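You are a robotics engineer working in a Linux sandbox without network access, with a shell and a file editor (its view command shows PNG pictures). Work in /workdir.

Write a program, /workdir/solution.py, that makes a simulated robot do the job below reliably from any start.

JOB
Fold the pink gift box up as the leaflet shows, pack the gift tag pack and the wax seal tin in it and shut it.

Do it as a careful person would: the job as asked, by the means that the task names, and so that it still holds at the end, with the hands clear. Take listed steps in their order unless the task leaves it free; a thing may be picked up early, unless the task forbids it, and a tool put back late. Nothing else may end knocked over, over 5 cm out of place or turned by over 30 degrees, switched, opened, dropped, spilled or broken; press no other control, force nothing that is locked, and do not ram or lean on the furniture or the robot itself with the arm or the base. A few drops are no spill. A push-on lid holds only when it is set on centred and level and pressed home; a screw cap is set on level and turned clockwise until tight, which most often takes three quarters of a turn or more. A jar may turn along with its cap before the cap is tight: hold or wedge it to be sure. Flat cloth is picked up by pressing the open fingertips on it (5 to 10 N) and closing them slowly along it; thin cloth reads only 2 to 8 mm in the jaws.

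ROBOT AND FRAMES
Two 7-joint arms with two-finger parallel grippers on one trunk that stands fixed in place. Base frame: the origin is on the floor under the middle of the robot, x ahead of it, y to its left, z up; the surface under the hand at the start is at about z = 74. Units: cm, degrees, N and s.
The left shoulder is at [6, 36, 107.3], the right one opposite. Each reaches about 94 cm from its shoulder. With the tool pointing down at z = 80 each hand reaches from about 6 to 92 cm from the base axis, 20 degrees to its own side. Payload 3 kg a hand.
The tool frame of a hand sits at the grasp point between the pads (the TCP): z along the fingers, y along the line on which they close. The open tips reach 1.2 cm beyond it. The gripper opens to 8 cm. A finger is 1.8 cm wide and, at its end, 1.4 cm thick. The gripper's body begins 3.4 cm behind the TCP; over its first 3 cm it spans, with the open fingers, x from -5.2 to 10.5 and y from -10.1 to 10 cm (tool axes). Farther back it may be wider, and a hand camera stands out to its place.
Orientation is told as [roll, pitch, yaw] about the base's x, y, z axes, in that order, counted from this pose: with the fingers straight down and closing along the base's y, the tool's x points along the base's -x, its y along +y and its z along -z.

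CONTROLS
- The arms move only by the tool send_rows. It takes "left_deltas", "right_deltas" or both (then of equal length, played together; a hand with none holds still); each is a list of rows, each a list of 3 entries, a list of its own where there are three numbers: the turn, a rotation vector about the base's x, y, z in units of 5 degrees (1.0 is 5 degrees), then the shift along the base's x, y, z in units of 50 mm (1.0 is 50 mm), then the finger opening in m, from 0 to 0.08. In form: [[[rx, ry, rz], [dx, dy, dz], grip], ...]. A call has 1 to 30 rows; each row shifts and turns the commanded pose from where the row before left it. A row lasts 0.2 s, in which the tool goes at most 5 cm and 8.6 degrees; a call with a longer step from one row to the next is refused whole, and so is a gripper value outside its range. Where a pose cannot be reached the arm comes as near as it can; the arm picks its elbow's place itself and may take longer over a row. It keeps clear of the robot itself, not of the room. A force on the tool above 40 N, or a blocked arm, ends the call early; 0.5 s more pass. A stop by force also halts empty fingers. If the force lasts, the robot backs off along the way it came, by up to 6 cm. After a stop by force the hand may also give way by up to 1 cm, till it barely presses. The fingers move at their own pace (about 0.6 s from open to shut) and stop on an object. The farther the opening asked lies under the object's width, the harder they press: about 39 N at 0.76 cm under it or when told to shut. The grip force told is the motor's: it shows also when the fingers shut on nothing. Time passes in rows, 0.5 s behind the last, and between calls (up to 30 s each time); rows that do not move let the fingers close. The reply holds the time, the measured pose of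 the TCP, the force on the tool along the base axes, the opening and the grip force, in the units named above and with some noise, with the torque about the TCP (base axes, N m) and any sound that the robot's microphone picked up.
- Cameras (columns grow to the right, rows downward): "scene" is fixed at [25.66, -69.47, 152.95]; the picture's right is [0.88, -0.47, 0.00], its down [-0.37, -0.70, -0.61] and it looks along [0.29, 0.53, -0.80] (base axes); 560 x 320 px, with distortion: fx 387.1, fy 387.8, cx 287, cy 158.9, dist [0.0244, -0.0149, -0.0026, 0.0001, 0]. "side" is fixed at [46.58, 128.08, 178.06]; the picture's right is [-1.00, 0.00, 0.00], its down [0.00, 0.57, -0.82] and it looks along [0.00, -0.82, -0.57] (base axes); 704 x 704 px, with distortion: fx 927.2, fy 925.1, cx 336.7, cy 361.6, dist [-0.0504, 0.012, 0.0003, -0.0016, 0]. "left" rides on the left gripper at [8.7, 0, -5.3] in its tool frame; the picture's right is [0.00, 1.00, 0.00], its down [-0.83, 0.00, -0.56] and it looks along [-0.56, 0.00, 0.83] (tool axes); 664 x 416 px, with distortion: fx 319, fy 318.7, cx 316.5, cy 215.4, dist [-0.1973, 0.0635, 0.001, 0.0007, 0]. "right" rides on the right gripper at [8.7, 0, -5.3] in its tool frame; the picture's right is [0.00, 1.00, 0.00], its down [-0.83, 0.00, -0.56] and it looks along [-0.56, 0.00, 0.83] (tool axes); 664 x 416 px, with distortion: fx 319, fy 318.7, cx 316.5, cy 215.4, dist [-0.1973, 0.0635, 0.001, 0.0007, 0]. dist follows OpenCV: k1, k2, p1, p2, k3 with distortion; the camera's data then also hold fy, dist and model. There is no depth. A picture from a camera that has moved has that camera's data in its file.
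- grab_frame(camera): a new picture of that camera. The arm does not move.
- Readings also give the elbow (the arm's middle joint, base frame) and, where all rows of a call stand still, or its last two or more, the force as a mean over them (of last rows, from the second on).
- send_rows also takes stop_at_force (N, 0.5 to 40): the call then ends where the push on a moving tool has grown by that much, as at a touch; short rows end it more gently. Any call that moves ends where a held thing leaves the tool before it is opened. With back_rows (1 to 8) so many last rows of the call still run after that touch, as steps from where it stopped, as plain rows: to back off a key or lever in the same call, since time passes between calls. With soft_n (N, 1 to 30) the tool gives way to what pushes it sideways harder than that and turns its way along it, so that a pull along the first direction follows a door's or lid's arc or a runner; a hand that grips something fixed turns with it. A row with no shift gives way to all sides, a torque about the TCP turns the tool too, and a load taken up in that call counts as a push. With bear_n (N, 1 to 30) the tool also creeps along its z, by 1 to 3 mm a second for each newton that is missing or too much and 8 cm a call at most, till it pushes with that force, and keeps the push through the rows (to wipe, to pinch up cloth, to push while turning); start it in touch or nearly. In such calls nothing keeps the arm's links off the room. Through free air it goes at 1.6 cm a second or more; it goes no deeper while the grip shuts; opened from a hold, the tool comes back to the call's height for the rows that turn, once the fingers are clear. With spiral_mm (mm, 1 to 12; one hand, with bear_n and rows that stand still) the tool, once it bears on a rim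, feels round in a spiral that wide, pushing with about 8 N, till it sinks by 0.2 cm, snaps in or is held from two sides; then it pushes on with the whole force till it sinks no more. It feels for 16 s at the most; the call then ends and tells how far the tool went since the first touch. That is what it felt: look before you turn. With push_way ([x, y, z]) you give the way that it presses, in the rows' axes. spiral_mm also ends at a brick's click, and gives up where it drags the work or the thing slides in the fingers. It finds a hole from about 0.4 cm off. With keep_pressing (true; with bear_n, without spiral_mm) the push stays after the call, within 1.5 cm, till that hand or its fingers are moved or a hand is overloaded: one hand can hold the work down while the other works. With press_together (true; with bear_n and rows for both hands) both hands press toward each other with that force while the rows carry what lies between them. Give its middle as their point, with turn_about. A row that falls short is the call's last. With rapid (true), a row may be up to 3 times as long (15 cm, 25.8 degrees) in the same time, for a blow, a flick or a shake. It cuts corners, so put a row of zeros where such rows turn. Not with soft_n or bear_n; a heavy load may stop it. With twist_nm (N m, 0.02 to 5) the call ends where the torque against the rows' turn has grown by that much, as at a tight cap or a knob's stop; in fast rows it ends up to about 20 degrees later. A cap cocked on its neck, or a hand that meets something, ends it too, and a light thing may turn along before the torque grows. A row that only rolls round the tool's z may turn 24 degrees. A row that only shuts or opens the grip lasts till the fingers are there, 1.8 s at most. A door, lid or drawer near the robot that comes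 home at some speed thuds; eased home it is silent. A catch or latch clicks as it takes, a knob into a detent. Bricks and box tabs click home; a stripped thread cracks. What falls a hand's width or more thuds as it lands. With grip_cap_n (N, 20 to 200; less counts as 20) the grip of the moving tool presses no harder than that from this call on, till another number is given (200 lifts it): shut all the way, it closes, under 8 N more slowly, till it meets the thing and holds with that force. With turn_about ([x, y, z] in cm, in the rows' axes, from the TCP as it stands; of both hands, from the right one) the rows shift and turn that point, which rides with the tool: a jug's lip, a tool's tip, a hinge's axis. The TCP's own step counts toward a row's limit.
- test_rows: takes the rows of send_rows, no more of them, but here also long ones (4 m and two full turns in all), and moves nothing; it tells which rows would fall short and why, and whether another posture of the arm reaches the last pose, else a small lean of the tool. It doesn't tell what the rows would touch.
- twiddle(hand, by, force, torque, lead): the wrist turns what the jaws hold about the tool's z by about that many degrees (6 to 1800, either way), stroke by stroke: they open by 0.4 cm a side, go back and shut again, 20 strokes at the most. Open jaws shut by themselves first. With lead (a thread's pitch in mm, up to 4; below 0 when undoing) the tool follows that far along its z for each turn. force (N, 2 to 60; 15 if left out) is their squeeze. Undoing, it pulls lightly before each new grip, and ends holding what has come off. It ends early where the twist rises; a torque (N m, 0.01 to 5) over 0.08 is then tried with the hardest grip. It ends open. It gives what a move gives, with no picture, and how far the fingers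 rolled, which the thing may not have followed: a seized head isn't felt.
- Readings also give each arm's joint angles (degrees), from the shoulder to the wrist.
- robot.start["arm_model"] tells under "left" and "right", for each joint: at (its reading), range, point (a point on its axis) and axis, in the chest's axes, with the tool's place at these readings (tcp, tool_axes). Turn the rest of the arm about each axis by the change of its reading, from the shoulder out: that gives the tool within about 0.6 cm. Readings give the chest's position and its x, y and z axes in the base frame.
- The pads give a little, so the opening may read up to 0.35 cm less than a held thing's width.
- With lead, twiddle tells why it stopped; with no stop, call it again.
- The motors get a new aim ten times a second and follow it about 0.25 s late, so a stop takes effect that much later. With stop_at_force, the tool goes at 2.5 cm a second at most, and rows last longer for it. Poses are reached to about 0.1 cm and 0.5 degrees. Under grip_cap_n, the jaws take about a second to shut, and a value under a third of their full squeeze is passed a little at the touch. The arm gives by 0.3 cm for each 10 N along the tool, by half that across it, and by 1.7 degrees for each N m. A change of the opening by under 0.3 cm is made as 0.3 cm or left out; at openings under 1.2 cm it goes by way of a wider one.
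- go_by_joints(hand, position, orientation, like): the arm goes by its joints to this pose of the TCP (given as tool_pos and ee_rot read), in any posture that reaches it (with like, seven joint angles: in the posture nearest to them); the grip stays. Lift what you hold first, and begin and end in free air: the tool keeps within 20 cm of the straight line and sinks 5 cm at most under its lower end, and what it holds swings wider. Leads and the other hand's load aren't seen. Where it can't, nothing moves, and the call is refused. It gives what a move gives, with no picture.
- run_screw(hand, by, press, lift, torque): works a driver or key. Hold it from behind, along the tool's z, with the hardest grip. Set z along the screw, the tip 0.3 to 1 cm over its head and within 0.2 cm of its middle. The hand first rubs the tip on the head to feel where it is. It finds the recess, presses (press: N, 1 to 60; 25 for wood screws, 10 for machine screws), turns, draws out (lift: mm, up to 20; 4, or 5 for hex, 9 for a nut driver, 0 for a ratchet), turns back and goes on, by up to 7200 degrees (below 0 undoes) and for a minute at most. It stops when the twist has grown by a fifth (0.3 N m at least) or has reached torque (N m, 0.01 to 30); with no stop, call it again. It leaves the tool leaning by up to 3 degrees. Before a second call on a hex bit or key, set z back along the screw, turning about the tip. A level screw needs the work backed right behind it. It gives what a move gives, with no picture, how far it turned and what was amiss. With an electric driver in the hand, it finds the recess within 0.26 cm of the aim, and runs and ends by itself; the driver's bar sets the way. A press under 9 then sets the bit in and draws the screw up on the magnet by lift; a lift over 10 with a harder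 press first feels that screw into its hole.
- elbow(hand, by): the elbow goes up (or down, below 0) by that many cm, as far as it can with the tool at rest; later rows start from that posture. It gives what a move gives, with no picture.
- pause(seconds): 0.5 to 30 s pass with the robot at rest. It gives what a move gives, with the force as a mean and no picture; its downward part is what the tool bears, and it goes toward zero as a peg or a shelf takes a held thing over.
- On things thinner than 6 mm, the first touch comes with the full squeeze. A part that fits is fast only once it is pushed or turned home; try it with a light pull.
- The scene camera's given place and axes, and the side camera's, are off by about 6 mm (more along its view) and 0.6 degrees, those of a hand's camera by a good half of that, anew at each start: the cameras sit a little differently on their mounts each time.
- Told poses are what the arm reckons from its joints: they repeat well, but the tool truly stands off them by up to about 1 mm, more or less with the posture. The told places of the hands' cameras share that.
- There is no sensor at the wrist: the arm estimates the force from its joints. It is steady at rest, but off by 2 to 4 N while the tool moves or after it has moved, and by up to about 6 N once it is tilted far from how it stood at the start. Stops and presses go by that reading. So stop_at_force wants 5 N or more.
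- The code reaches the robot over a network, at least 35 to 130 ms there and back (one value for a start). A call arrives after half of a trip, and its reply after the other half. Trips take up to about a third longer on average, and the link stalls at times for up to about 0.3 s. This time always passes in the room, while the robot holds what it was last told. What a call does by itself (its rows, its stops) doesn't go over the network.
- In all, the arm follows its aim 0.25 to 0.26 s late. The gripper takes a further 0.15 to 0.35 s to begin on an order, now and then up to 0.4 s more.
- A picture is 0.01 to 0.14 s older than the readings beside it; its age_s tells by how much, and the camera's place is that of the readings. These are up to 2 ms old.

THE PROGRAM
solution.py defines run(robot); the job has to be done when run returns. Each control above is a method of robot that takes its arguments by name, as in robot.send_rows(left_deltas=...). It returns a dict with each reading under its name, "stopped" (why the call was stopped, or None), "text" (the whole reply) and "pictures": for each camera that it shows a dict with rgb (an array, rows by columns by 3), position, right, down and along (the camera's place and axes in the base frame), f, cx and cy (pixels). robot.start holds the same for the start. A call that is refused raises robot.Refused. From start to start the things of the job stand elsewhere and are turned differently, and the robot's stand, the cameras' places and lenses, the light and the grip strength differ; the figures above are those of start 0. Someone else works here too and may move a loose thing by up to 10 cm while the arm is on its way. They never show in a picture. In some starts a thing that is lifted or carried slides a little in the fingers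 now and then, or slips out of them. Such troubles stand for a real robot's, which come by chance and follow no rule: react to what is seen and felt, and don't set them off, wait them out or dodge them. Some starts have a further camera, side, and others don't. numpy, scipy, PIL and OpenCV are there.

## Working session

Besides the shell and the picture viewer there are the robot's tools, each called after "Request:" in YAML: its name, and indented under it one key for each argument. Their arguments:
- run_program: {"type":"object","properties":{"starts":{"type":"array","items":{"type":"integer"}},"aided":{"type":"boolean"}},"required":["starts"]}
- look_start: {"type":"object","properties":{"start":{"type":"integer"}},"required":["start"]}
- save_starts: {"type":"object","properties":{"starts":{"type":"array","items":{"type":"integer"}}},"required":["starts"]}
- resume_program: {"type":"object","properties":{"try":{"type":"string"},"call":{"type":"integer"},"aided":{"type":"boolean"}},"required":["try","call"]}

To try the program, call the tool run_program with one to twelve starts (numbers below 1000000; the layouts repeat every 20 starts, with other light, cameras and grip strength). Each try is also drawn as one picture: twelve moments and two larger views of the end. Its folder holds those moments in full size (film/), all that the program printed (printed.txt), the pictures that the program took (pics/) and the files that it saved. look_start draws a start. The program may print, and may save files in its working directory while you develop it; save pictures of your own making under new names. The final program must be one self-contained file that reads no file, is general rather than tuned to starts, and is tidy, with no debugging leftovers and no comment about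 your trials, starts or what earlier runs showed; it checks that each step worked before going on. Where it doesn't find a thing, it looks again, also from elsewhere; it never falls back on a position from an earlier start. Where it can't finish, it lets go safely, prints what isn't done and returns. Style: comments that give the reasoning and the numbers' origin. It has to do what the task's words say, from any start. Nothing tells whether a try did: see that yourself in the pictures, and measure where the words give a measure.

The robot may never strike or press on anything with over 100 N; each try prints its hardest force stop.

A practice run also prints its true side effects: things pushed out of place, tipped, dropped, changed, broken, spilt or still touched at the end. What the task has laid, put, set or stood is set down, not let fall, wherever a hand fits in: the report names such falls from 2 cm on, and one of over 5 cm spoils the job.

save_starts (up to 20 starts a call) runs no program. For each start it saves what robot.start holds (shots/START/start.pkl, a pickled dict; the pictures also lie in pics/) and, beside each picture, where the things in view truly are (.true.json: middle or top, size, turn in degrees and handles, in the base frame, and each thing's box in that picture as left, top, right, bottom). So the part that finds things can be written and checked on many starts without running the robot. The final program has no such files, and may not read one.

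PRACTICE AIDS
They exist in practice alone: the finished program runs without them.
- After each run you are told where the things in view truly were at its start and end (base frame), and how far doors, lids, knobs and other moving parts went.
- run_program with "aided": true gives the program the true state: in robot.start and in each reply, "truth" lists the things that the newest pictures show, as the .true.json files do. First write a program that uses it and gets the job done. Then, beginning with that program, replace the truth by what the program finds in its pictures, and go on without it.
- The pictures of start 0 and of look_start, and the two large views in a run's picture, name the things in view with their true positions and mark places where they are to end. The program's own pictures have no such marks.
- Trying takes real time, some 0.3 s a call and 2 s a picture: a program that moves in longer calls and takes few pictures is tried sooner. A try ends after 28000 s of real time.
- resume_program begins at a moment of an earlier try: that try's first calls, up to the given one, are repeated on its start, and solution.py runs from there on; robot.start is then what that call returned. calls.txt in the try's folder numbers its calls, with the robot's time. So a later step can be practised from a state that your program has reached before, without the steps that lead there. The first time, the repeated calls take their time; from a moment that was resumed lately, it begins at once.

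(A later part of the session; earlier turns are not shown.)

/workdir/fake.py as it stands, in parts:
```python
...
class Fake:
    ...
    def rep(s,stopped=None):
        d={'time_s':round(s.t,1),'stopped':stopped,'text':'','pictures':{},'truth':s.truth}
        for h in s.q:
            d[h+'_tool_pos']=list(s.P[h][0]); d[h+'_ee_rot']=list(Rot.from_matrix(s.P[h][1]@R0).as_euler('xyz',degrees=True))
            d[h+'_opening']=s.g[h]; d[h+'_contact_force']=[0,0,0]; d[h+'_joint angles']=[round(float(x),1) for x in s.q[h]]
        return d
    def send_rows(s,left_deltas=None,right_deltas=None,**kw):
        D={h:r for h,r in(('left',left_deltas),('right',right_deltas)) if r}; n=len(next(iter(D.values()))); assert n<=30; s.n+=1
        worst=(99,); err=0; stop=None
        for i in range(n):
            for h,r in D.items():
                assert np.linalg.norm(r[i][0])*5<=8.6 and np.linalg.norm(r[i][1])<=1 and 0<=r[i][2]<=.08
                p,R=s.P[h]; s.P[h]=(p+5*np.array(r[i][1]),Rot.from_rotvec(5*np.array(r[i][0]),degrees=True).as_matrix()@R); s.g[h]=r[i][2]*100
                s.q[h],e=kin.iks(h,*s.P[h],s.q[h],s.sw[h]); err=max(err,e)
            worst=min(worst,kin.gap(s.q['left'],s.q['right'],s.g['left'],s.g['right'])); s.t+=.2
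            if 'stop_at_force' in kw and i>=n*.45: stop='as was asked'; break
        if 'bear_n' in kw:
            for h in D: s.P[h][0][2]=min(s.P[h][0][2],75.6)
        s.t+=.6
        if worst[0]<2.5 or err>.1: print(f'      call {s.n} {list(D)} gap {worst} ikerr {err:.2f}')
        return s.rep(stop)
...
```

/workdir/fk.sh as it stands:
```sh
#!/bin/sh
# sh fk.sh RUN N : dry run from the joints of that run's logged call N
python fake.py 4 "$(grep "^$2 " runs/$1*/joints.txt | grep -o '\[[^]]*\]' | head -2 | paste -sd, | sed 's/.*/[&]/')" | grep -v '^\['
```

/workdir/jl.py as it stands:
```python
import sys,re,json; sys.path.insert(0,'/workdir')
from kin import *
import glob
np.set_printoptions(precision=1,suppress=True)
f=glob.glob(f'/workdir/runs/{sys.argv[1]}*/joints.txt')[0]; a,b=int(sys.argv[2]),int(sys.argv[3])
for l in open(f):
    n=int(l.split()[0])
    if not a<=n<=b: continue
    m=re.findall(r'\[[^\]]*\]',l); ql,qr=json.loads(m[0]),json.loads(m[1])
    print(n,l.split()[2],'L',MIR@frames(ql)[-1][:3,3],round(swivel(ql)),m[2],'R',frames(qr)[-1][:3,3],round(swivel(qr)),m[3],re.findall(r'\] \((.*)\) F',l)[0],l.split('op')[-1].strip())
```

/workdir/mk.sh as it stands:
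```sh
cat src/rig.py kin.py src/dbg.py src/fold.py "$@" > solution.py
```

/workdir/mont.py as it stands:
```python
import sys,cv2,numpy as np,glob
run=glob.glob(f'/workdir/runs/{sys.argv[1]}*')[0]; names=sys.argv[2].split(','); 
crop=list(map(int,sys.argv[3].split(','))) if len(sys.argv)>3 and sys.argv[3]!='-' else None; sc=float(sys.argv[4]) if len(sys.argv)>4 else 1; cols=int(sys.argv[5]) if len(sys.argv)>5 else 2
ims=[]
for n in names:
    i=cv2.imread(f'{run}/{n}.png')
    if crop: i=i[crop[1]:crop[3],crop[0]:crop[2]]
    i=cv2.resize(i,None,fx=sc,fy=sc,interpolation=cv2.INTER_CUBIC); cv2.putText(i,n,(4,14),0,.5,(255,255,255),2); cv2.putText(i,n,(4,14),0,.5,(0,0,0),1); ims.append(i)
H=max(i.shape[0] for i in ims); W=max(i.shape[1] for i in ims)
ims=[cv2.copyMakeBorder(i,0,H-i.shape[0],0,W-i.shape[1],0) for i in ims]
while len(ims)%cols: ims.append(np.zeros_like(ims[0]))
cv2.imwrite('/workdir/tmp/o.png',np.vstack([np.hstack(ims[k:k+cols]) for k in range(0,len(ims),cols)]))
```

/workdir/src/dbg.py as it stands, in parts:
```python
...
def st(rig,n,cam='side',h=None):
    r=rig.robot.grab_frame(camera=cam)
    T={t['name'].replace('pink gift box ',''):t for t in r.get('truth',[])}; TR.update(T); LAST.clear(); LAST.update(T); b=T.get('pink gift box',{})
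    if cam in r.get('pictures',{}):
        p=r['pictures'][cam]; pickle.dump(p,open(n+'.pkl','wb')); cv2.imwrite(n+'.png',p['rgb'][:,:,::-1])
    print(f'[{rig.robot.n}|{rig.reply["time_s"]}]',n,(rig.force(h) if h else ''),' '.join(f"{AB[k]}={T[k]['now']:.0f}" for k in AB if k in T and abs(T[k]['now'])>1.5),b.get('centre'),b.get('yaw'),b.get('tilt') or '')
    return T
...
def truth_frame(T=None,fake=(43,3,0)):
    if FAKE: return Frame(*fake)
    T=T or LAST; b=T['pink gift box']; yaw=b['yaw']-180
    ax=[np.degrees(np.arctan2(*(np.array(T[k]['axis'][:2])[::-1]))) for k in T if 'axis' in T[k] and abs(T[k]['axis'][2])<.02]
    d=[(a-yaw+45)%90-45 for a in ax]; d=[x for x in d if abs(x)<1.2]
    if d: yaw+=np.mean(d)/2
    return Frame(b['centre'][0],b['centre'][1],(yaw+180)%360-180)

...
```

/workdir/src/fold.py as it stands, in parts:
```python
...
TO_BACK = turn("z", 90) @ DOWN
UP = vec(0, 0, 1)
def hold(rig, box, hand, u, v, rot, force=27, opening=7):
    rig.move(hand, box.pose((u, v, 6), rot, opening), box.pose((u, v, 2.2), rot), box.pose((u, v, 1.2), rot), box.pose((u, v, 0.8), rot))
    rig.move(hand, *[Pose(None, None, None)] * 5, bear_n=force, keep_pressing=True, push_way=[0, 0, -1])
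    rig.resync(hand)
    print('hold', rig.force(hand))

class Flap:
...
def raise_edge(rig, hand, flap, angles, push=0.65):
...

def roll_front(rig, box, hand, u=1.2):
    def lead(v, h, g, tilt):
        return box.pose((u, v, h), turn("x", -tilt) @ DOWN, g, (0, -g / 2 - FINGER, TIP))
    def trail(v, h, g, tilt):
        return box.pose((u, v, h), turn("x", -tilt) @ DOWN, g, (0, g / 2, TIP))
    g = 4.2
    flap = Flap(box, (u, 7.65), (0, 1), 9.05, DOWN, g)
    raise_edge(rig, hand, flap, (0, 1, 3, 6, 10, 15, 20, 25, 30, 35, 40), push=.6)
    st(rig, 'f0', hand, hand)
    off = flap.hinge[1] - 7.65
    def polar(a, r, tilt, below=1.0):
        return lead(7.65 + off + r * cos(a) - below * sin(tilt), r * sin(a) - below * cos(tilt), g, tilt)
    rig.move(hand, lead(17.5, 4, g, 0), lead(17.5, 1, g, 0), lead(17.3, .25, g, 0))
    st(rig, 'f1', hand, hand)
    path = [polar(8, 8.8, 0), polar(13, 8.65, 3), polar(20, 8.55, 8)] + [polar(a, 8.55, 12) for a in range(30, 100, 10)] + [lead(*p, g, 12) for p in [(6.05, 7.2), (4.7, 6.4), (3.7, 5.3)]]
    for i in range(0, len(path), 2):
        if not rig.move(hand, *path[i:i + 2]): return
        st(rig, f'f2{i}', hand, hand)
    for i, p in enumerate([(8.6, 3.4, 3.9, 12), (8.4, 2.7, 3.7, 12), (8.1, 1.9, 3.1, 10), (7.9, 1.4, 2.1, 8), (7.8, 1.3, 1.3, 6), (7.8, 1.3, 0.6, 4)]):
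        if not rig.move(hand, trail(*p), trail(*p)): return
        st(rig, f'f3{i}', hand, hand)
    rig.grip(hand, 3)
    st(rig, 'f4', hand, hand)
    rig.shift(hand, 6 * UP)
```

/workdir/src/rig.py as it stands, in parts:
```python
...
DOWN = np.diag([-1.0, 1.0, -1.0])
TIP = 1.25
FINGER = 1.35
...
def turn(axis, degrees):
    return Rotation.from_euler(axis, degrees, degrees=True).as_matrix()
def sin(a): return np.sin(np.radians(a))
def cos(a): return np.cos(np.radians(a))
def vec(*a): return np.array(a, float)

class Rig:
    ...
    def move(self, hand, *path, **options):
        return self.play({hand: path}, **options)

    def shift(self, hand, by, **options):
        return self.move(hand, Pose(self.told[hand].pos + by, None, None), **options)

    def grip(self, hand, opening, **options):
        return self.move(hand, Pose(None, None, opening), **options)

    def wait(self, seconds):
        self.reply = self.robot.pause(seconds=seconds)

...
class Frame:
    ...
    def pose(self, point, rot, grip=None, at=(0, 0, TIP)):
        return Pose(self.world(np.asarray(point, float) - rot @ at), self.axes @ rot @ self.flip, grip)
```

Request:
resume_program:
  try: "032_start4"
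  call: 63
  aided: true

```text
start 4: the program ran to its end; ended at 166 s after 54 calls; force stops 0; side effects: gift box is still touched; picture: runs/033_start4/film.png
truly, at the start (base frame, cm): pink gift box middle [47.8, -7.8, 74.1], turned -180.0 degrees; gift tag pack middle [37.2, 15.1, 74.8], turned -24.0 degrees; pink gift box inside top [47.8, -8.0, 74.3], turned -180.0 degrees; wax seal tin middle [51.5, 15.2, 74.8], turned -75.0 degrees; pink gift box back wall middle [47.8, -17.6, 74.1], turned to -0.0 degrees (shut 90.0, open 0.0); pink gift box lid middle [47.9, -26.9, 74.1], turned to 0.0 degrees (shut 90.0, open 0.0); pink gift box left back ear middle [58.1, -17.5, 74.1], turned to 0.0 degrees (shut 90.0, open 0.0); pink gift box left lid wing middle [57.2, -27.1, 74.1], turned to 0.0 degrees (shut 90.0, open 0.0); pink gift box right back ear middle [37.5, -17.6, 74.1], turned to 0.0 degrees (shut 90.0, open 0.0); pink gift box right lid wing middle [38.6, -27.3, 74.1], turned to 0.0 degrees (shut 90.0, open 0.0); pink gift box lid flap middle [48.0, -35.8, 74.1], turned to 0.0 degrees (shut 90.0, open 0.0); pink gift box left side middle [58.1, -7.7, 74.1], turned to 0.0 degrees (shut 90.0, open 0.0); pink gift box right side middle [37.4, -7.9, 74.1], turned to 0.0 degrees (shut 90.0, open 0.0); pink gift box front wall middle [47.7, 2.0, 74.1], turned to -0.0 degrees (shut 90.0, open 0.0); pink gift box left front ear middle [58.0, 2.3, 74.1], turned to -0.0 degrees (shut 90.0, open 0.0); pink gift box wall top middle [47.7, 4.5, 74.1], turned to -0.0 degrees (shut 90.0, open 0.0)
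truly, at the end (base frame, cm): pink gift box middle [43.1, 3.1, 74.1], turned 179.0 degrees; gift tag pack middle [44.0, 40.0, 74.8], turned 90.0 degrees; pink gift box inside top [43.1, 3.0, 74.3], turned 179.0 degrees; wax seal tin middle [55.0, 38.0, 74.8], turned -75.0 degrees; pink gift box inner wall middle [43.2, 11.6, 79.6], turned to 31.8 degrees (shut 90.0, open 0.0); pink gift box wall top middle [43.2, 13.3, 77.9], turned to 56.1 degrees (shut 90.0, open 0.0); pink gift box back wall middle [42.9, -6.7, 74.1], turned to 0.3 degrees (shut 90.0, open 0.0); pink gift box right side middle [34.8, 3.2, 76.3], turned to 87.8 degrees (shut 90.0, open 0.0); pink gift box front wall middle [43.2, 12.1, 75.9], turned to 51.6 degrees (shut 90.0, open 0.0); pink gift box right back ear middle [33.6, -6.3, 76.2], turned to -26.2 degrees (shut 90.0, open 0.0); pink gift box left front ear middle [48.8, 10.4, 76.5], turned to 88.9 degrees (shut 90.0, open 0.0); pink gift box right front ear middle [37.6, 10.6, 76.4], turned to 88.5 degrees (shut 90.0, open 0.0); pink gift box left side middle [51.4, 3.0, 76.3], turned to 85.9 degrees (shut 90.0, open 0.0); pink gift box left back ear middle [52.0, -6.6, 76.2], turned to -18.4 degrees (shut 90.0, open 0.0); pink gift box lid middle [42.8, -16.0, 74.2], turned to -0.3 degrees (shut 90.0, open 0.0); pink gift box right lid wing middle [33.5, -16.1, 74.2], turned to 0.0 degrees (shut 90.0, open 0.0)
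truly, parts that move: pink gift box back wall turns from 90 (shut) to 0 (open) degrees: -0 at the start, -0.2 to 0.3 on the way, 0.3 at the end; pink gift box lid turns from 90 (shut) to 0 (open) degrees: 0 at the start, -0.3 to 0.1 on the way, -0.3 at the end; pink gift box left back ear turns from 90 (shut) to 0 (open) degrees: 0 at the start, -45.4 to 0.1 on the way, -18.4 at the end; pink gift box left lid wing turns from 90 (shut) to 0 (open) degrees: 0 at the start, 0 to 0 on the way, 0 at the end; pink gift box right back ear turns from 90 (shut) to 0 (open) degrees: 0 at the start, -56.2 to 0.1 on the way, -26.2 at the end; pink gift box right lid wing turns from 90 (shut) to 0 (open) degrees: 0 at the start, 0 to 0 on the way, 0 at the end; pink gift box lid flap turns from 90 (shut) to 0 (open) degrees: 0 at the start, 0 to 0 on the way, 0 at the end; pink gift box left side turns from 90 (shut) to 0 (open) degrees: 0 at the start, 0 to 151.1 on the way, 85.9 at the end
[1|111.3] s3  Ls=86 Rs=86 Lfe=89 Rfe=-26 Lbe=-18 Rbe=-26 [43.0, 3.0, 74.2] 179.0 
[6|121.3] ear-11 [ 0.   0.6 -1.3] Ls=86 Rs=86 Lfe=89 Rfe=156 Lbe=-18 Rbe=-26 [43.0, 3.0, 74.2] 179.0 
[11|126.2] s4  Ls=86 Rs=86 Lfe=89 Rfe=88 Lbe=-18 Rbe=-26 [43.0, 3.0, 74.2] 179.0 
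hold [-1.9 -3.6 26.7]
  touch 0.52 [ 0.4  1.7 -0.4]
  touch 0.01 [ 0.4  1.3 -0.9]
edge off 0.25 low -0.02 h 0.02
[22|145.0] f0 [1.3 5.2 1.4] Ls=86 Rs=86 Lfe=89 Rfe=88 FW=26 WT=17 IW=14 Lbe=-18 Rbe=-26 [43.0, 3.0, 74.1] 179.0 
[24|146.3] f1 [-0.6 -0.7 -1.5] Ls=86 Rs=86 Lfe=89 Rfe=88 FW=6 WT=2 Lbe=-18 Rbe=-26 [43.0, 3.0, 74.1] 179.0 
[26|147.5] f20 [-0.9  6.7 -1.2] Ls=86 Rs=86 Lfe=89 Rfe=88 FW=9 WT=3 Lbe=-18 Rbe=-26 [43.1, 3.0, 74.1] 179.0 
[28|148.6] f22 [1.3 9.6 2.4] Ls=86 Rs=86 Lfe=89 Rfe=88 FW=16 WT=14 IW=10 Lbe=-18 Rbe=-26 [43.1, 3.0, 74.1] 179.0 
[30|149.8] f24 [0.5 5.4 1.7] Ls=86 Rs=86 Lfe=89 Rfe=88 FW=30 WT=24 IW=14 Lbe=-18 Rbe=-26 [43.1, 3.0, 74.1] 179.0 
[32|150.9] f26 [-1.6  4.4  2.1] Ls=86 Rs=86 Lfe=89 Rfe=88 FW=54 WT=24 IW=11 Lbe=-18 Rbe=-26 [43.1, 3.0, 74.1] 179.0 
[34|152.1] f28 [-0.3  1.9  1.8] Ls=86 Rs=86 Lfe=89 Rfe=88 FW=81 WT=19 IW=7 Lbe=-18 Rbe=-26 [43.1, 3.0, 74.1] 179.0 
[36|153.2] f210 [0.1 5.  2.2] Ls=85 Rs=86 Lfe=96 Rfe=95 FW=91 WT=48 IW=11 Lbe=-18 Rbe=-26 [43.1, 3.0, 74.1] 179.0 
[38|154.1] f212 [-0.3  2.2  4.1] Ls=86 Rs=86 Lfe=97 Rfe=96 FW=91 WT=69 IW=11 Lbe=-18 Rbe=-26 [43.1, 3.0, 74.1] 179.0 
[40|155.7] f30 [ 1.2 -2.4  4.5] Ls=89 Rs=88 Lfe=98 Rfe=97 FW=91 WT=84 IW=12 Lbe=-18 Rbe=-26 [43.1, 3.0, 74.1] 179.0 
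[42|156.9] f31 [ 0.8 -1.   4.8] Ls=91 Rs=91 Lfe=94 Rfe=94 FW=91 WT=97 IW=13 Lbe=-18 Rbe=-26 [43.1, 3.0, 74.1] 179.0 
[44|158.5] f32 [ 2.5 -3.6  4.1] Ls=91 Rs=91 Lfe=93 Rfe=93 FW=91 WT=98 IW=32 Lbe=-18 Rbe=-26 [43.1, 3.0, 74.1] 179.0 
[46|160.1] f33 [-0.5 -0.7  2.6] Ls=91 Rs=91 Lfe=91 Rfe=91 FW=90 WT=98 IW=56 Lbe=-18 Rbe=-26 [43.1, 3.0, 74.1] 179.0 
[48|161.8] f34 [ 0.1 -1.9  6.7] Ls=91 Rs=91 Lfe=90 Rfe=90 FW=88 WT=98 IW=60 Lbe=-18 Rbe=-26 [43.1, 3.1, 74.1] 179.0 
[50|162.9] f35 [ 0.9 -9.9  5.4] Ls=91 Rs=91 Lfe=90 Rfe=90 FW=88 WT=97 IW=60 Lbe=-18 Rbe=-26 [43.1, 3.1, 74.1] 179.0 
[52|164.4] f4 [ 0.3 -1.2  0.5] Ls=90 Rs=91 Lfe=90 Rfe=90 FW=88 WT=96 IW=52 Lbe=-18 Rbe=-26 [43.1, 3.1, 74.1] 179.0 
[54|166.3] f5  Ls=86 Rs=88 Lfe=89 Rfe=88 FW=52 WT=56 IW=32 Lbe=-18 Rbe=-26 [43.1, 3.1, 74.1] 179.0
```

```bash
cd /workdir && python jl.py 033 43 53 | sed 's/R \[.*(8, [0-9]*) / op /'; python mont.py 033 f32,f33,f34,f35 120,130,520,416 1.6 2
```

```text
43 158.5 L [44.3  9.6 77.5] 40 [2.5, -3.6, 4.1]  op 3.14 3.47
45 160.1 L [44.3  9.9 76.8] 39 [-0.5, -0.7, 2.6]  op 2.18 3.47
47 161.8 L [44.4 10.  76.9] 39 [0.1, -1.9, 6.7]  op 1.96 3.47
49 162.9 L [44.3 10.  76.9] 38 [0.9, -9.9, 5.4]  op 1.96 3.47
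51 164.4 L [44.2 10.  76.9] 38 [0.3, -1.2, 0.5]  op 3.08 3.47
53 166.3 L [44.3 10.4 82.5] 37 [0.2, -0.3, -1.1] R [39.5 -1.7 75.6] 32 [0.2, -1.4, 26.8] 0.8, (8, 6), (7, 0) 3.05 3.47
```

View /workdir/tmp/o.png

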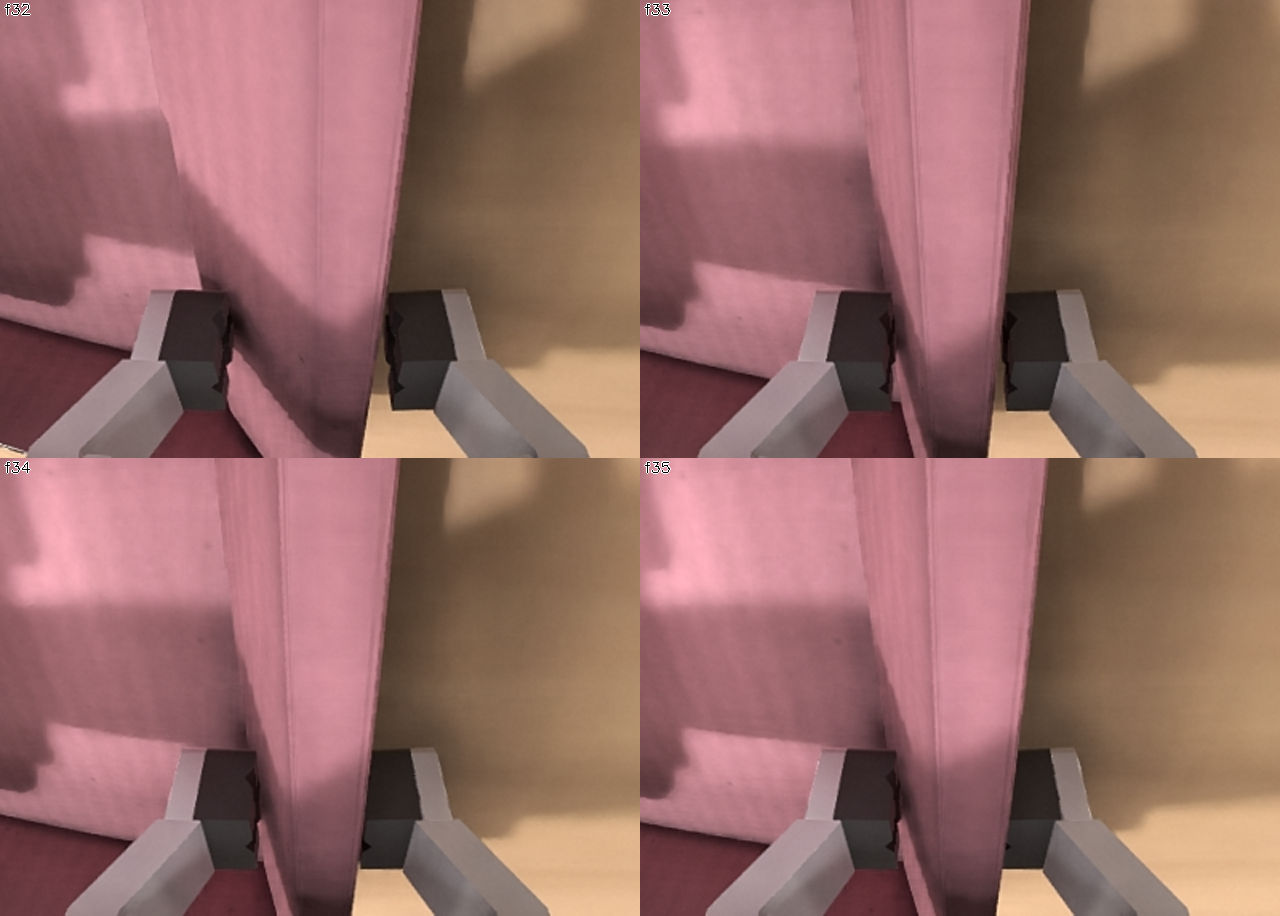

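```bash
cd /workdir && cat > src/e1.py <<'E'
def go(rig):
    st(rig,'s3','left'); st(rig,'s3'); box=truth_frame(); hand='left'; u=1.2
    def trail(v, h, g, tilt):
        return box.pose((u, v, h), turn("x", -tilt) @ DOWN, g, (0, g / 2, TIP))
    for cap,p in [(25,(7.9,1.3,1.4,16)),(25,(7.9,1.3,.9,20)),(40,(7.85,1.3,.6,20)),(70,(7.85,1.3,.3,20))]:
        rig.move(hand,trail(*p),trail(*p),trail(*p),grip_cap_n=cap); st(rig,f'c{cap}',hand,hand); print(rig.reply['left_opening'],rig.reply['left_grasp_force'])
        if rig.reply['left_opening']<1.3: break
    rig.move(hand,trail(7.8,1.3,.6,4)); rig.wait(1); st(rig,'f3',hand,hand); print(rig.reply['left_opening'],rig.reply['left_grasp_force'])
    rig.grip(hand, 3)
    st(rig, 'f4', hand, hand)
    rig.shift(hand, 6 * UP)
    st(rig, 'f5')
E
sh mk.sh src/e1.py; sed -n 107,109p runs/033_start4/calls.txt
```

```text
107 158.6 s grab_frame
108 160.1 s send_rows
109 160.2 s grab_frame
```

Request:
resume_program:
  try: "033_start4"
  call: 108
  aided: true

```text
start 4: the program ran to its end; ended at 172 s after 17 calls; force stops 0; side effects: gift box is still touched; picture: runs/034_start4/film.png
truly, at the start (base frame, cm): pink gift box middle [47.8, -7.8, 74.1], turned -180.0 degrees; gift tag pack middle [37.2, 15.1, 74.8], turned -24.0 degrees; pink gift box inside top [47.8, -8.0, 74.3], turned -180.0 degrees; wax seal tin middle [51.5, 15.2, 74.8], turned -75.0 degrees; pink gift box back wall middle [47.8, -17.6, 74.1], turned to -0.0 degrees (shut 90.0, open 0.0); pink gift box lid middle [47.9, -26.9, 74.1], turned to 0.0 degrees (shut 90.0, open 0.0); pink gift box left back ear middle [58.1, -17.5, 74.1], turned to 0.0 degrees (shut 90.0, open 0.0); pink gift box left lid wing middle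 [57.2, -27.1, 74.1], turned to 0.0 degrees (shut 90.0, open 0.0); pink gift box right back ear middle [37.5, -17.6, 74.1], turned to 0.0 degrees (shut 90.0, open 0.0); pink gift box right lid wing middle [38.6, -27.3, 74.1], turned to 0.0 degrees (shut 90.0, open 0.0); pink gift box lid flap middle [48.0, -35.8, 74.1], turned to 0.0 degrees (shut 90.0, open 0.0); pink gift box left side middle [58.1, -7.7, 74.1], turned to 0.0 degrees (shut 90.0, open 0.0); pink gift box right side middle [37.4, -7.9, 74.1], turned to 0.0 degrees (shut 90.0, open 0.0); pink gift box front wall middle [47.7, 2.0, 74.1], turned to -0.0 degrees (shut 90.0, open 0.0); pink gift box left front ear middle [58.0, 2.3, 74.1], turned to -0.0 degrees (shut 90.0, open 0.0); pink gift box wall top middle [47.7, 4.5, 74.1], turned to -0.0 degrees (shut 90.0, open 0.0)
truly, at the end (base frame, cm): pink gift box middle [43.1, 3.2, 74.1], turned 179.0 degrees; gift tag pack middle [44.0, 40.0, 74.8], turned 90.0 degrees; pink gift box inside top [43.1, 3.1, 74.3], turned 179.0 degrees; wax seal tin middle [55.0, 38.0, 74.8], turned -75.0 degrees; pink gift box inner wall middle [43.2, 11.6, 79.4], turned to 38.1 degrees (shut 90.0, open 0.0); pink gift box wall top middle [43.2, 13.4, 77.9], turned to 55.5 degrees (shut 90.0, open 0.0); pink gift box back wall middle [42.9, -6.6, 74.1], turned to 0.3 degrees (shut 90.0, open 0.0); pink gift box right side middle [34.8, 3.3, 76.3], turned to 87.8 degrees (shut 90.0, open 0.0); pink gift box front wall middle [43.2, 12.2, 75.9], turned to 51.6 degrees (shut 90.0, open 0.0); pink gift box left front ear middle [48.8, 10.5, 76.5], turned to 88.9 degrees (shut 90.0, open 0.0); pink gift box right back ear middle [33.6, -6.2, 76.2], turned to -26.2 degrees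 (shut 90.0, open 0.0); pink gift box right front ear middle [37.7, 10.7, 76.4], turned to 88.5 degrees (shut 90.0, open 0.0); pink gift box left side middle [51.4, 3.1, 76.3], turned to 85.9 degrees (shut 90.0, open 0.0); pink gift box left back ear middle [52.0, -6.5, 76.2], turned to -18.4 degrees (shut 90.0, open 0.0); pink gift box lid middle [42.8, -15.9, 74.2], turned to -0.3 degrees (shut 90.0, open 0.0); pink gift box right lid wing middle [33.5, -16.1, 74.2], turned to 0.0 degrees (shut 90.0, open 0.0)
truly, parts that move: pink gift box back wall turns from 90 (shut) to 0 (open) degrees: -0 at the start, -0.2 to 0.3 on the way, 0.3 at the end; pink gift box lid turns from 90 (shut) to 0 (open) degrees: 0 at the start, -0.3 to 0.1 on the way, -0.3 at the end; pink gift box left back ear turns from 90 (shut) to 0 (open) degrees: 0 at the start, -18.5 to 0 on the way, -18.4 at the end; pink gift box left lid wing turns from 90 (shut) to 0 (open) degrees: 0 at the start, 0 to 0 on the way, 0 at the end; pink gift box right back ear turns from 90 (shut) to 0 (open) degrees: 0 at the start, -26.3 to 0 on the way, -26.2 at the end; pink gift box right lid wing turns from 90 (shut) to 0 (open) degrees: 0 at the start, 0 to 0 on the way, 0 at the end; pink gift box lid flap turns from 90 (shut) to 0 (open) degrees: 0 at the start, 0 to 0 on the way, 0 at the end; pink gift box left side turns from 90 (shut) to 0 (open) degrees: 0 at the start, 0 to 90.7 on the way, 85.9 at the end
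[1|160.1] s3  Ls=91 Rs=91 Lfe=91 Rfe=91 FW=90 WT=98 IW=56 Lbe=-18 Rbe=-26 [43.1, 3.0, 74.1] 179.0 
[2|160.1] s3  Ls=91 Rs=91 Lfe=91 Rfe=91 FW=90 WT=98 IW=56 Lbe=-18 Rbe=-26 [43.1, 3.0, 74.1] 179.0 
[4|161.7] c25 [-1.8 -7.9  3.8] Ls=91 Rs=91 Lfe=90 Rfe=90 FW=88 WT=97 IW=61 Lbe=-18 Rbe=-26 [43.1, 3.1, 74.1] 179.0 
1.96 22.5
[6|163.0] c25 [ -0.3 -10.7   4.4] Ls=91 Rs=91 Lfe=90 Rfe=90 FW=88 WT=96 IW=63 Lbe=-18 Rbe=-26 [43.1, 3.1, 74.1] 179.0 
1.96 22.2
[8|164.3] c40 [ -0.2 -10.6   6.9] Ls=91 Rs=91 Lfe=90 Rfe=90 FW=88 WT=95 IW=64 Lbe=-18 Rbe=-26 [43.1, 3.2, 74.1] 179.0 
1.93 33.3
[10|165.7] c70 [ -0.2 -16.1   8.2] Ls=91 Rs=91 Lfe=90 Rfe=90 FW=88 WT=94 IW=65 Lbe=-18 Rbe=-26 [43.1, 3.2, 74.1] 179.0 
1.93 32.9
[13|168.4] f3 [-2.  -3.8 14.5] Ls=91 Rs=91 Lfe=90 Rfe=90 FW=88 WT=93 IW=66 Lbe=-18 Rbe=-26 [43.1, 3.2, 74.1] 179.0 
1.79 29.7
[15|170.4] f4 [ 1.5 -2.3  0.1] Ls=90 Rs=90 Lfe=89 Rfe=89 FW=88 WT=87 IW=61 Lbe=-18 Rbe=-26 [43.1, 3.2, 74.1] 179.0 
[17|172.2] f5  Ls=86 Rs=88 Lfe=89 Rfe=88 FW=52 WT=56 IW=38 Lbe=-18 Rbe=-26 [43.1, 3.2, 74.1] 179.0
```

```bash
cd /workdir && cat > src/e1.py <<'E'
def go(rig):
    st(rig,'r0','right'); print({k:(v['centre'],v.get('size')) for k,v in LAST.items() if k in('inner wall','wall top','front wall','left front ear')})
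    st(rig,'s3'); box=truth_frame()
    R=turn('x',35)@TO_BACK
    rig.move('right',box.pose((-3.6,-5.5,3),turn('x',7)@TO_BACK,8),box.pose((-4,-3,4),R,8))
    st(rig,'r1','right')
E
sh mk.sh src/e1.py
```

```text
(no output)
```

Request:
resume_program:
  try: "033_start4"
  call: 110
  aided: true

```text
start 4: the program ran to its end; ended at 164 s after 4 calls; force stops 0; side effects: gift box front is still touched; gift box inner is still touched; gift box right side is still touched; picture: runs/035_start4/film.png
truly, at the start (base frame, cm): pink gift box middle [47.8, -7.8, 74.1], turned -180.0 degrees; gift tag pack middle [37.2, 15.1, 74.8], turned -24.0 degrees; pink gift box inside top [47.8, -8.0, 74.3], turned -180.0 degrees; wax seal tin middle [51.5, 15.2, 74.8], turned -75.0 degrees; pink gift box back wall middle [47.8, -17.6, 74.1], turned to -0.0 degrees (shut 90.0, open 0.0); pink gift box lid middle [47.9, -26.9, 74.1], turned to 0.0 degrees (shut 90.0, open 0.0); pink gift box left back ear middle [58.1, -17.5, 74.1], turned to 0.0 degrees (shut 90.0, open 0.0); pink gift box left lid wing middle [57.2, -27.1, 74.1], turned to 0.0 degrees (shut 90.0, open 0.0); pink gift box right back ear middle [37.5, -17.6, 74.1], turned to 0.0 degrees (shut 90.0, open 0.0); pink gift box right lid wing middle [38.6, -27.3, 74.1], turned to 0.0 degrees (shut 90.0, open 0.0); pink gift box lid flap middle [48.0, -35.8, 74.1], turned to 0.0 degrees (shut 90.0, open 0.0); pink gift box left side middle [58.1, -7.7, 74.1], turned to 0.0 degrees (shut 90.0, open 0.0); pink gift box right side middle [37.4, -7.9, 74.1], turned to 0.0 degrees (shut 90.0, open 0.0); pink gift box front wall middle [47.7, 2.0, 74.1], turned to -0.0 degrees (shut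 90.0, open 0.0); pink gift box left front ear middle [58.0, 2.3, 74.1], turned to -0.0 degrees (shut 90.0, open 0.0); pink gift box wall top middle [47.7, 4.5, 74.1], turned to -0.0 degrees (shut 90.0, open 0.0)
truly, at the end (base frame, cm): pink gift box middle [42.1, 3.3, 74.1], turned 173.0 degrees; gift tag pack middle [44.0, 40.0, 74.8], turned 90.0 degrees; pink gift box inside top [42.1, 3.1, 74.3], turned 173.0 degrees; wax seal tin middle [55.0, 38.0, 74.8], turned -75.0 degrees; pink gift box inner wall middle [42.9, 9.5, 76.4], turned to 66.1 degrees (shut 90.0, open 0.0); pink gift box front wall middle [43.1, 11.0, 76.3], turned to 88.5 degrees (shut 90.0, open 0.0); pink gift box wall top middle [43.0, 10.7, 78.4], turned to 93.5 degrees (shut 90.0, open 0.0); pink gift box right front ear middle [37.6, 11.3, 76.3], turned to 89.5 degrees (shut 90.0, open 0.0); pink gift box back wall middle [40.9, -6.5, 74.1], turned to 0.0 degrees (shut 90.0, open 0.0); pink gift box right side middle [34.0, 4.3, 76.3], turned to 89.3 degrees (shut 90.0, open 0.0); pink gift box right back ear middle [31.8, -5.0, 76.3], turned to -26.2 degrees (shut 90.0, open 0.0); pink gift box left side middle [50.2, 2.3, 76.3], turned to 90.6 degrees (shut 90.0, open 0.0); pink gift box left back ear middle [49.8, -7.4, 76.3], turned to -18.4 degrees (shut 90.0, open 0.0); pink gift box lid middle [39.8, -15.7, 74.2], turned to -0.1 degrees (shut 90.0, open 0.0); pink gift box right lid wing middle [30.5, -14.8, 74.2], turned to 0.0 degrees (shut 90.0, open 0.0); pink gift box left lid wing middle [49.0, -17.1, 74.2], turned to 0.0 degrees (shut 90.0, open 0.0)
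truly, parts that move: pink gift box back wall turns from 90 (shut) to 0 (open) degrees: -0 at the start, -0 to 0.3 on the way, 0 at the end; pink gift box lid turns from 90 (shut) to 0 (open) degrees: 0 at the start, -0.1 to 0 on the way, -0.1 at the end; pink gift box left back ear turns from 90 (shut) to 0 (open) degrees: 0 at the start, -18.4 to 0 on the way, -18.4 at the end; pink gift box left lid wing turns from 90 (shut) to 0 (open) degrees: 0 at the start, 0 to 0 on the way, 0 at the end; pink gift box right back ear turns from 90 (shut) to 0 (open) degrees: 0 at the start, -26.2 to 0 on the way, -26.2 at the end; pink gift box right lid wing turns from 90 (shut) to 0 (open) degrees: 0 at the start, 0 to 0 on the way, 0 at the end; pink gift box lid flap turns from 90 (shut) to 0 (open) degrees: 0 at the start, 0 to 0 on the way, 0 at the end; pink gift box left side turns from 90 (shut) to 0 (open) degrees: 0 at the start, 0 to 90.7 on the way, 90.6 at the end
[1|161.8] r0  Ls=91 Rs=91 FW=88 WT=98 IW=60 Lbe=-18 Rbe=-26 [43.1, 3.1, 74.1] 179.0 
{'inner wall': ([43.2, 9.3, 76.4], None), 'front wall': ([43.2, 10.8, 76.3], None), 'wall top': ([43.2, 10.5, 78.4], None)}
[2|161.8] s3  Ls=91 Rs=91 FW=88 WT=98 IW=60 Lbe=-18 Rbe=-26 [43.1, 3.1, 74.1] 179.0 
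[4|163.7] r1  Ls=91 Rs=89 Rfe=90 FW=88 WT=94 IW=66 Lbe=-18 Rbe=-26 [42.1, 3.3, 74.1] 173.0
```

```bash
cd /workdir && python mont.py 035 r0,r1 100,200,560,416 3 1
```

```text
(no output)
```

View /workdir/tmp/o.png

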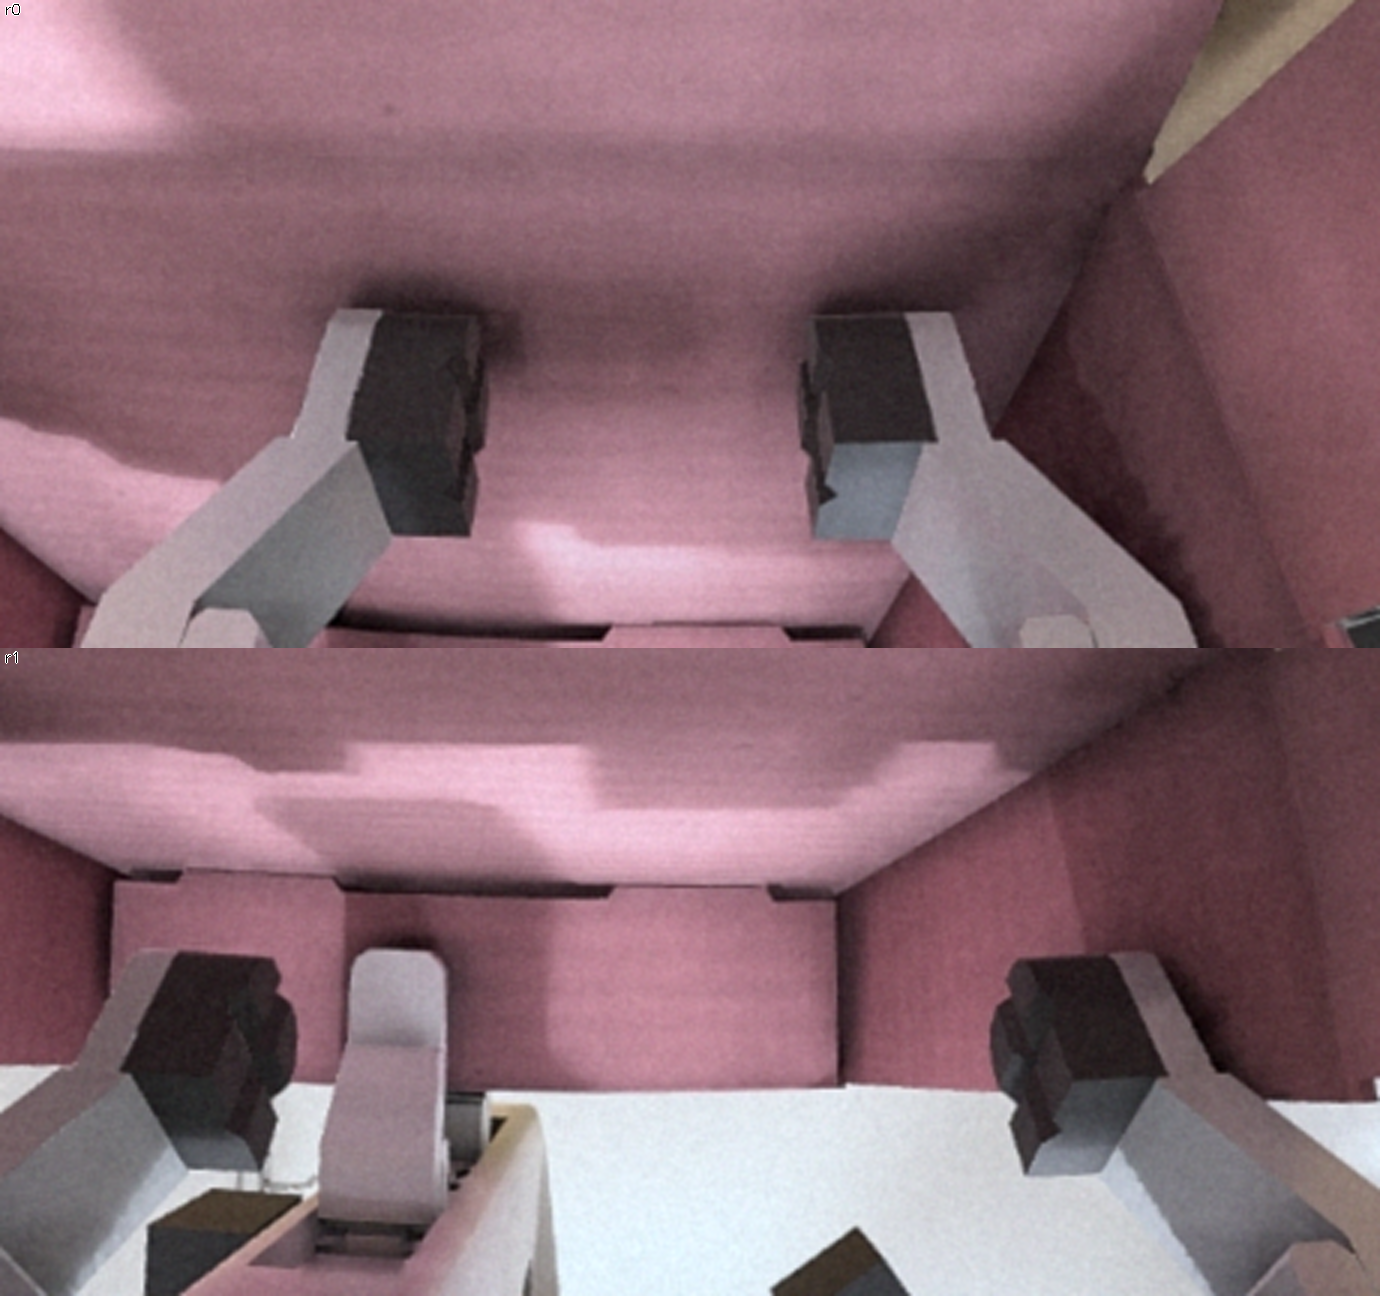

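```bash
cd /workdir && python - <<'E'
s=open('src/fold.py').read()
i=s.index('def roll_front')
s=s[:i]+'''def lead(box, v, h, g, tilt, u=1.2):
    return box.pose((u, v, h), turn("x", -tilt) @ DOWN, g, (0, -g / 2 - FINGER, TIP))
def trail(box, v, h, g, tilt, u=1.2):
    return box.pose((u, v, h), turn("x", -tilt) @ DOWN, g, (0, g / 2, TIP))

def lift_front(rig, box, hand):
    flap = Flap(box, (1.2, 7.65), (0, 1), 9.05, DOWN)
    raise_edge(rig, hand, flap, (0, 1, 3, 6, 10, 15, 20, 25, 30, 35, 40), push=.6)
    off = flap.hinge[1] - 7.65
    def polar(a, r, tilt, below=1.0):
        return lead(box, 7.65 + off + r * cos(a) - below * sin(tilt), r * sin(a) - below * cos(tilt), 0, tilt)
    rig.move(hand, lead(box, 17.5, 4, 0, 0), lead(box, 17.5, 1, 0, 0), lead(box, 17.3, .25, 0, 0))
    path = [polar(8, 8.85, 0), polar(13, 8.75, 3), polar(20, 8.7, 8)] + [polar(a, 8.75, 12) for a in range(30, 101, 10)]
    rig.move(hand, *path[:5]); st(rig, 'l1', hand, hand)
    rig.move(hand, *path[5:]); rig.wait(1); st(rig, 'l2', hand, hand)
    rig.move(hand, polar(75, 9.5, 12), polar(55, 11, 20))
    st(rig, 'l3', hand, hand)

def crease_inner(rig, box, hand):
    def held(fw, wt, iw, g=None, rho=2.1):
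        e = lambda a: vec(0, cos(a), sin(a))
        d = fw + wt + iw
        tip = vec(0, 7.65, 0.15) + 4.35 * e(fw) + 0.6 * e(fw + wt) + rho * e(d)
        return box.pose(tip, turn("x", d - 90) @ DOWN, g)
    start, end = vec(50, 8, 4), vec(3, 14, 103)
    rig.move(hand, held(*start, 4, 6.5), held(*start, 4, 4.5), held(*start))
    rig.grip(hand, 0, grip_cap_n=200)
    st(rig, 'c0', hand, hand)
    for k in (.25, .5, .75, 1):
        rig.move(hand, held(*(start + (k - .125) * (end - start))), held(*(start + k * (end - start))))
        st(rig, f'c{k}', 'side', hand)
    rig.wait(2)
    rig.move(hand, held(20, 8, 65))
    rig.grip(hand, 4.2)
    rig.move(hand, held(20, 8, 65, rho=7))
    st(rig, 'c2', 'side', hand)

def roll_front(rig, box, hand):
    g = 4.2
    rig.move(hand, lead(box, 16, 8, g, 0), lead(box, 16, 4, g, 0))
    path = [lead(box, *p, g, 12) for p in [(13, 4), (11.5, 4.7), (10, 5.5), (8.2, 6.1), (6.4, 6.2), (4.8, 5.8), (3.7, 5.1)]]
    for i in range(0, len(path)):
        if not rig.move(hand, *path[i:i + 1]): return
        st(rig, f'f2{i}', hand, hand)
    for i, p in enumerate([(8.6, 3.4, 3.9, 12), (8.4, 2.7, 3.7, 12), (8.1, 2.0, 3.1, 10), (7.9, 1.7, 2.1, 8), (7.8, 1.8, 1.3, 8), (7.8, 1.8, 0.5, 4), (7.8, 1.3, 0.5, 2)]):
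        if not rig.move(hand, trail(box, *p), trail(box, *p)): return
        st(rig, f'f3{i}', hand, hand)
    print(rig.reply['left_opening'])
    rig.grip(hand, 3)
    st(rig, 'f4', hand, hand)
    rig.shift(hand, 6 * UP)
'''
open('src/fold.py','w').write(s)
E
cat > src/e1.py <<'E'
def go(rig):
    st(rig,'s4'); box=truth_frame()
    rig.move('left',box.pose((1,20,8),DOWN,0))
    hold(rig,box,'right',0,-4,turn('x',7)@TO_BACK)
    lift_front(rig,box,'left')
    rig.move('right',box.pose((0,-4.5,6),None or turn('x',7)@TO_BACK),box.pose((0,-22,8),turn('x',15)@TO_BACK,3.6))
    crease_inner(rig,box,'left')
E
sh mk.sh src/e1.py; sed -n 72,75p runs/033_start4/calls.txt; sh fk.sh 033 10
```

```text
72 125.5 s send_rows
73 126.2 s send_rows
74 126.3 s grab_frame
75 129.4 s send_rows
hold [0 0 0]
  touch 0.8 [0 0 0]
  touch 0.8 [0 0 0]
  touch 0.8 [0 0 0]
  touch 0.8 [0 0 0]
edge off -2.42 low -0.32 h -0.32
      call 12 ['left'] gap (2.2, (8, 6), (8, 15)) ikerr 0.02
      call 16 ['left'] gap (-2.6, (8, 6), (7, 0)) ikerr 0.00
      call 19 ['left'] gap (1.3, (8, 6), (7, 0)) ikerr 0.01
time 41.80000000000001
```

```bash
cd /workdir && python - <<'E'
s=open('fake.py').read()
s=s.replace("        worst=(99,); err=0; stop=None\n","        worst=(99,); err=0; stop=None\n        if 'stop_at_force' in kw and getattr(s,'touched',False): s.t+=1; return s.rep('as was asked')\n        s.touched='stop_at_force' in kw\n")
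open('fake.py','w').write(s)
s=open('src/fold.py').read()
s=s.replace("[polar(a, 8.75, 12) for a in range(30, 101, 10)]","[polar(a, 8.75, min(22, a / 2.5)) for a in range(30, 101, 10)]")
open('src/fold.py','w').write(s)
E
sed -i "s/'right',0,-4,/'right',0,-4.7,/" src/e1.py; sh mk.sh src/e1.py; sh fk.sh 033 10
```

```text
hold [0 0 0]
  touch 0.8 [0 0 0]
  touch 0.0 [0 0 0]
edge off -0.02 low -0.32 h -0.32
      call 14 ['left'] gap (1.8, (8, 6), (7, 0)) ikerr 0.02
time 36.199999999999996
```

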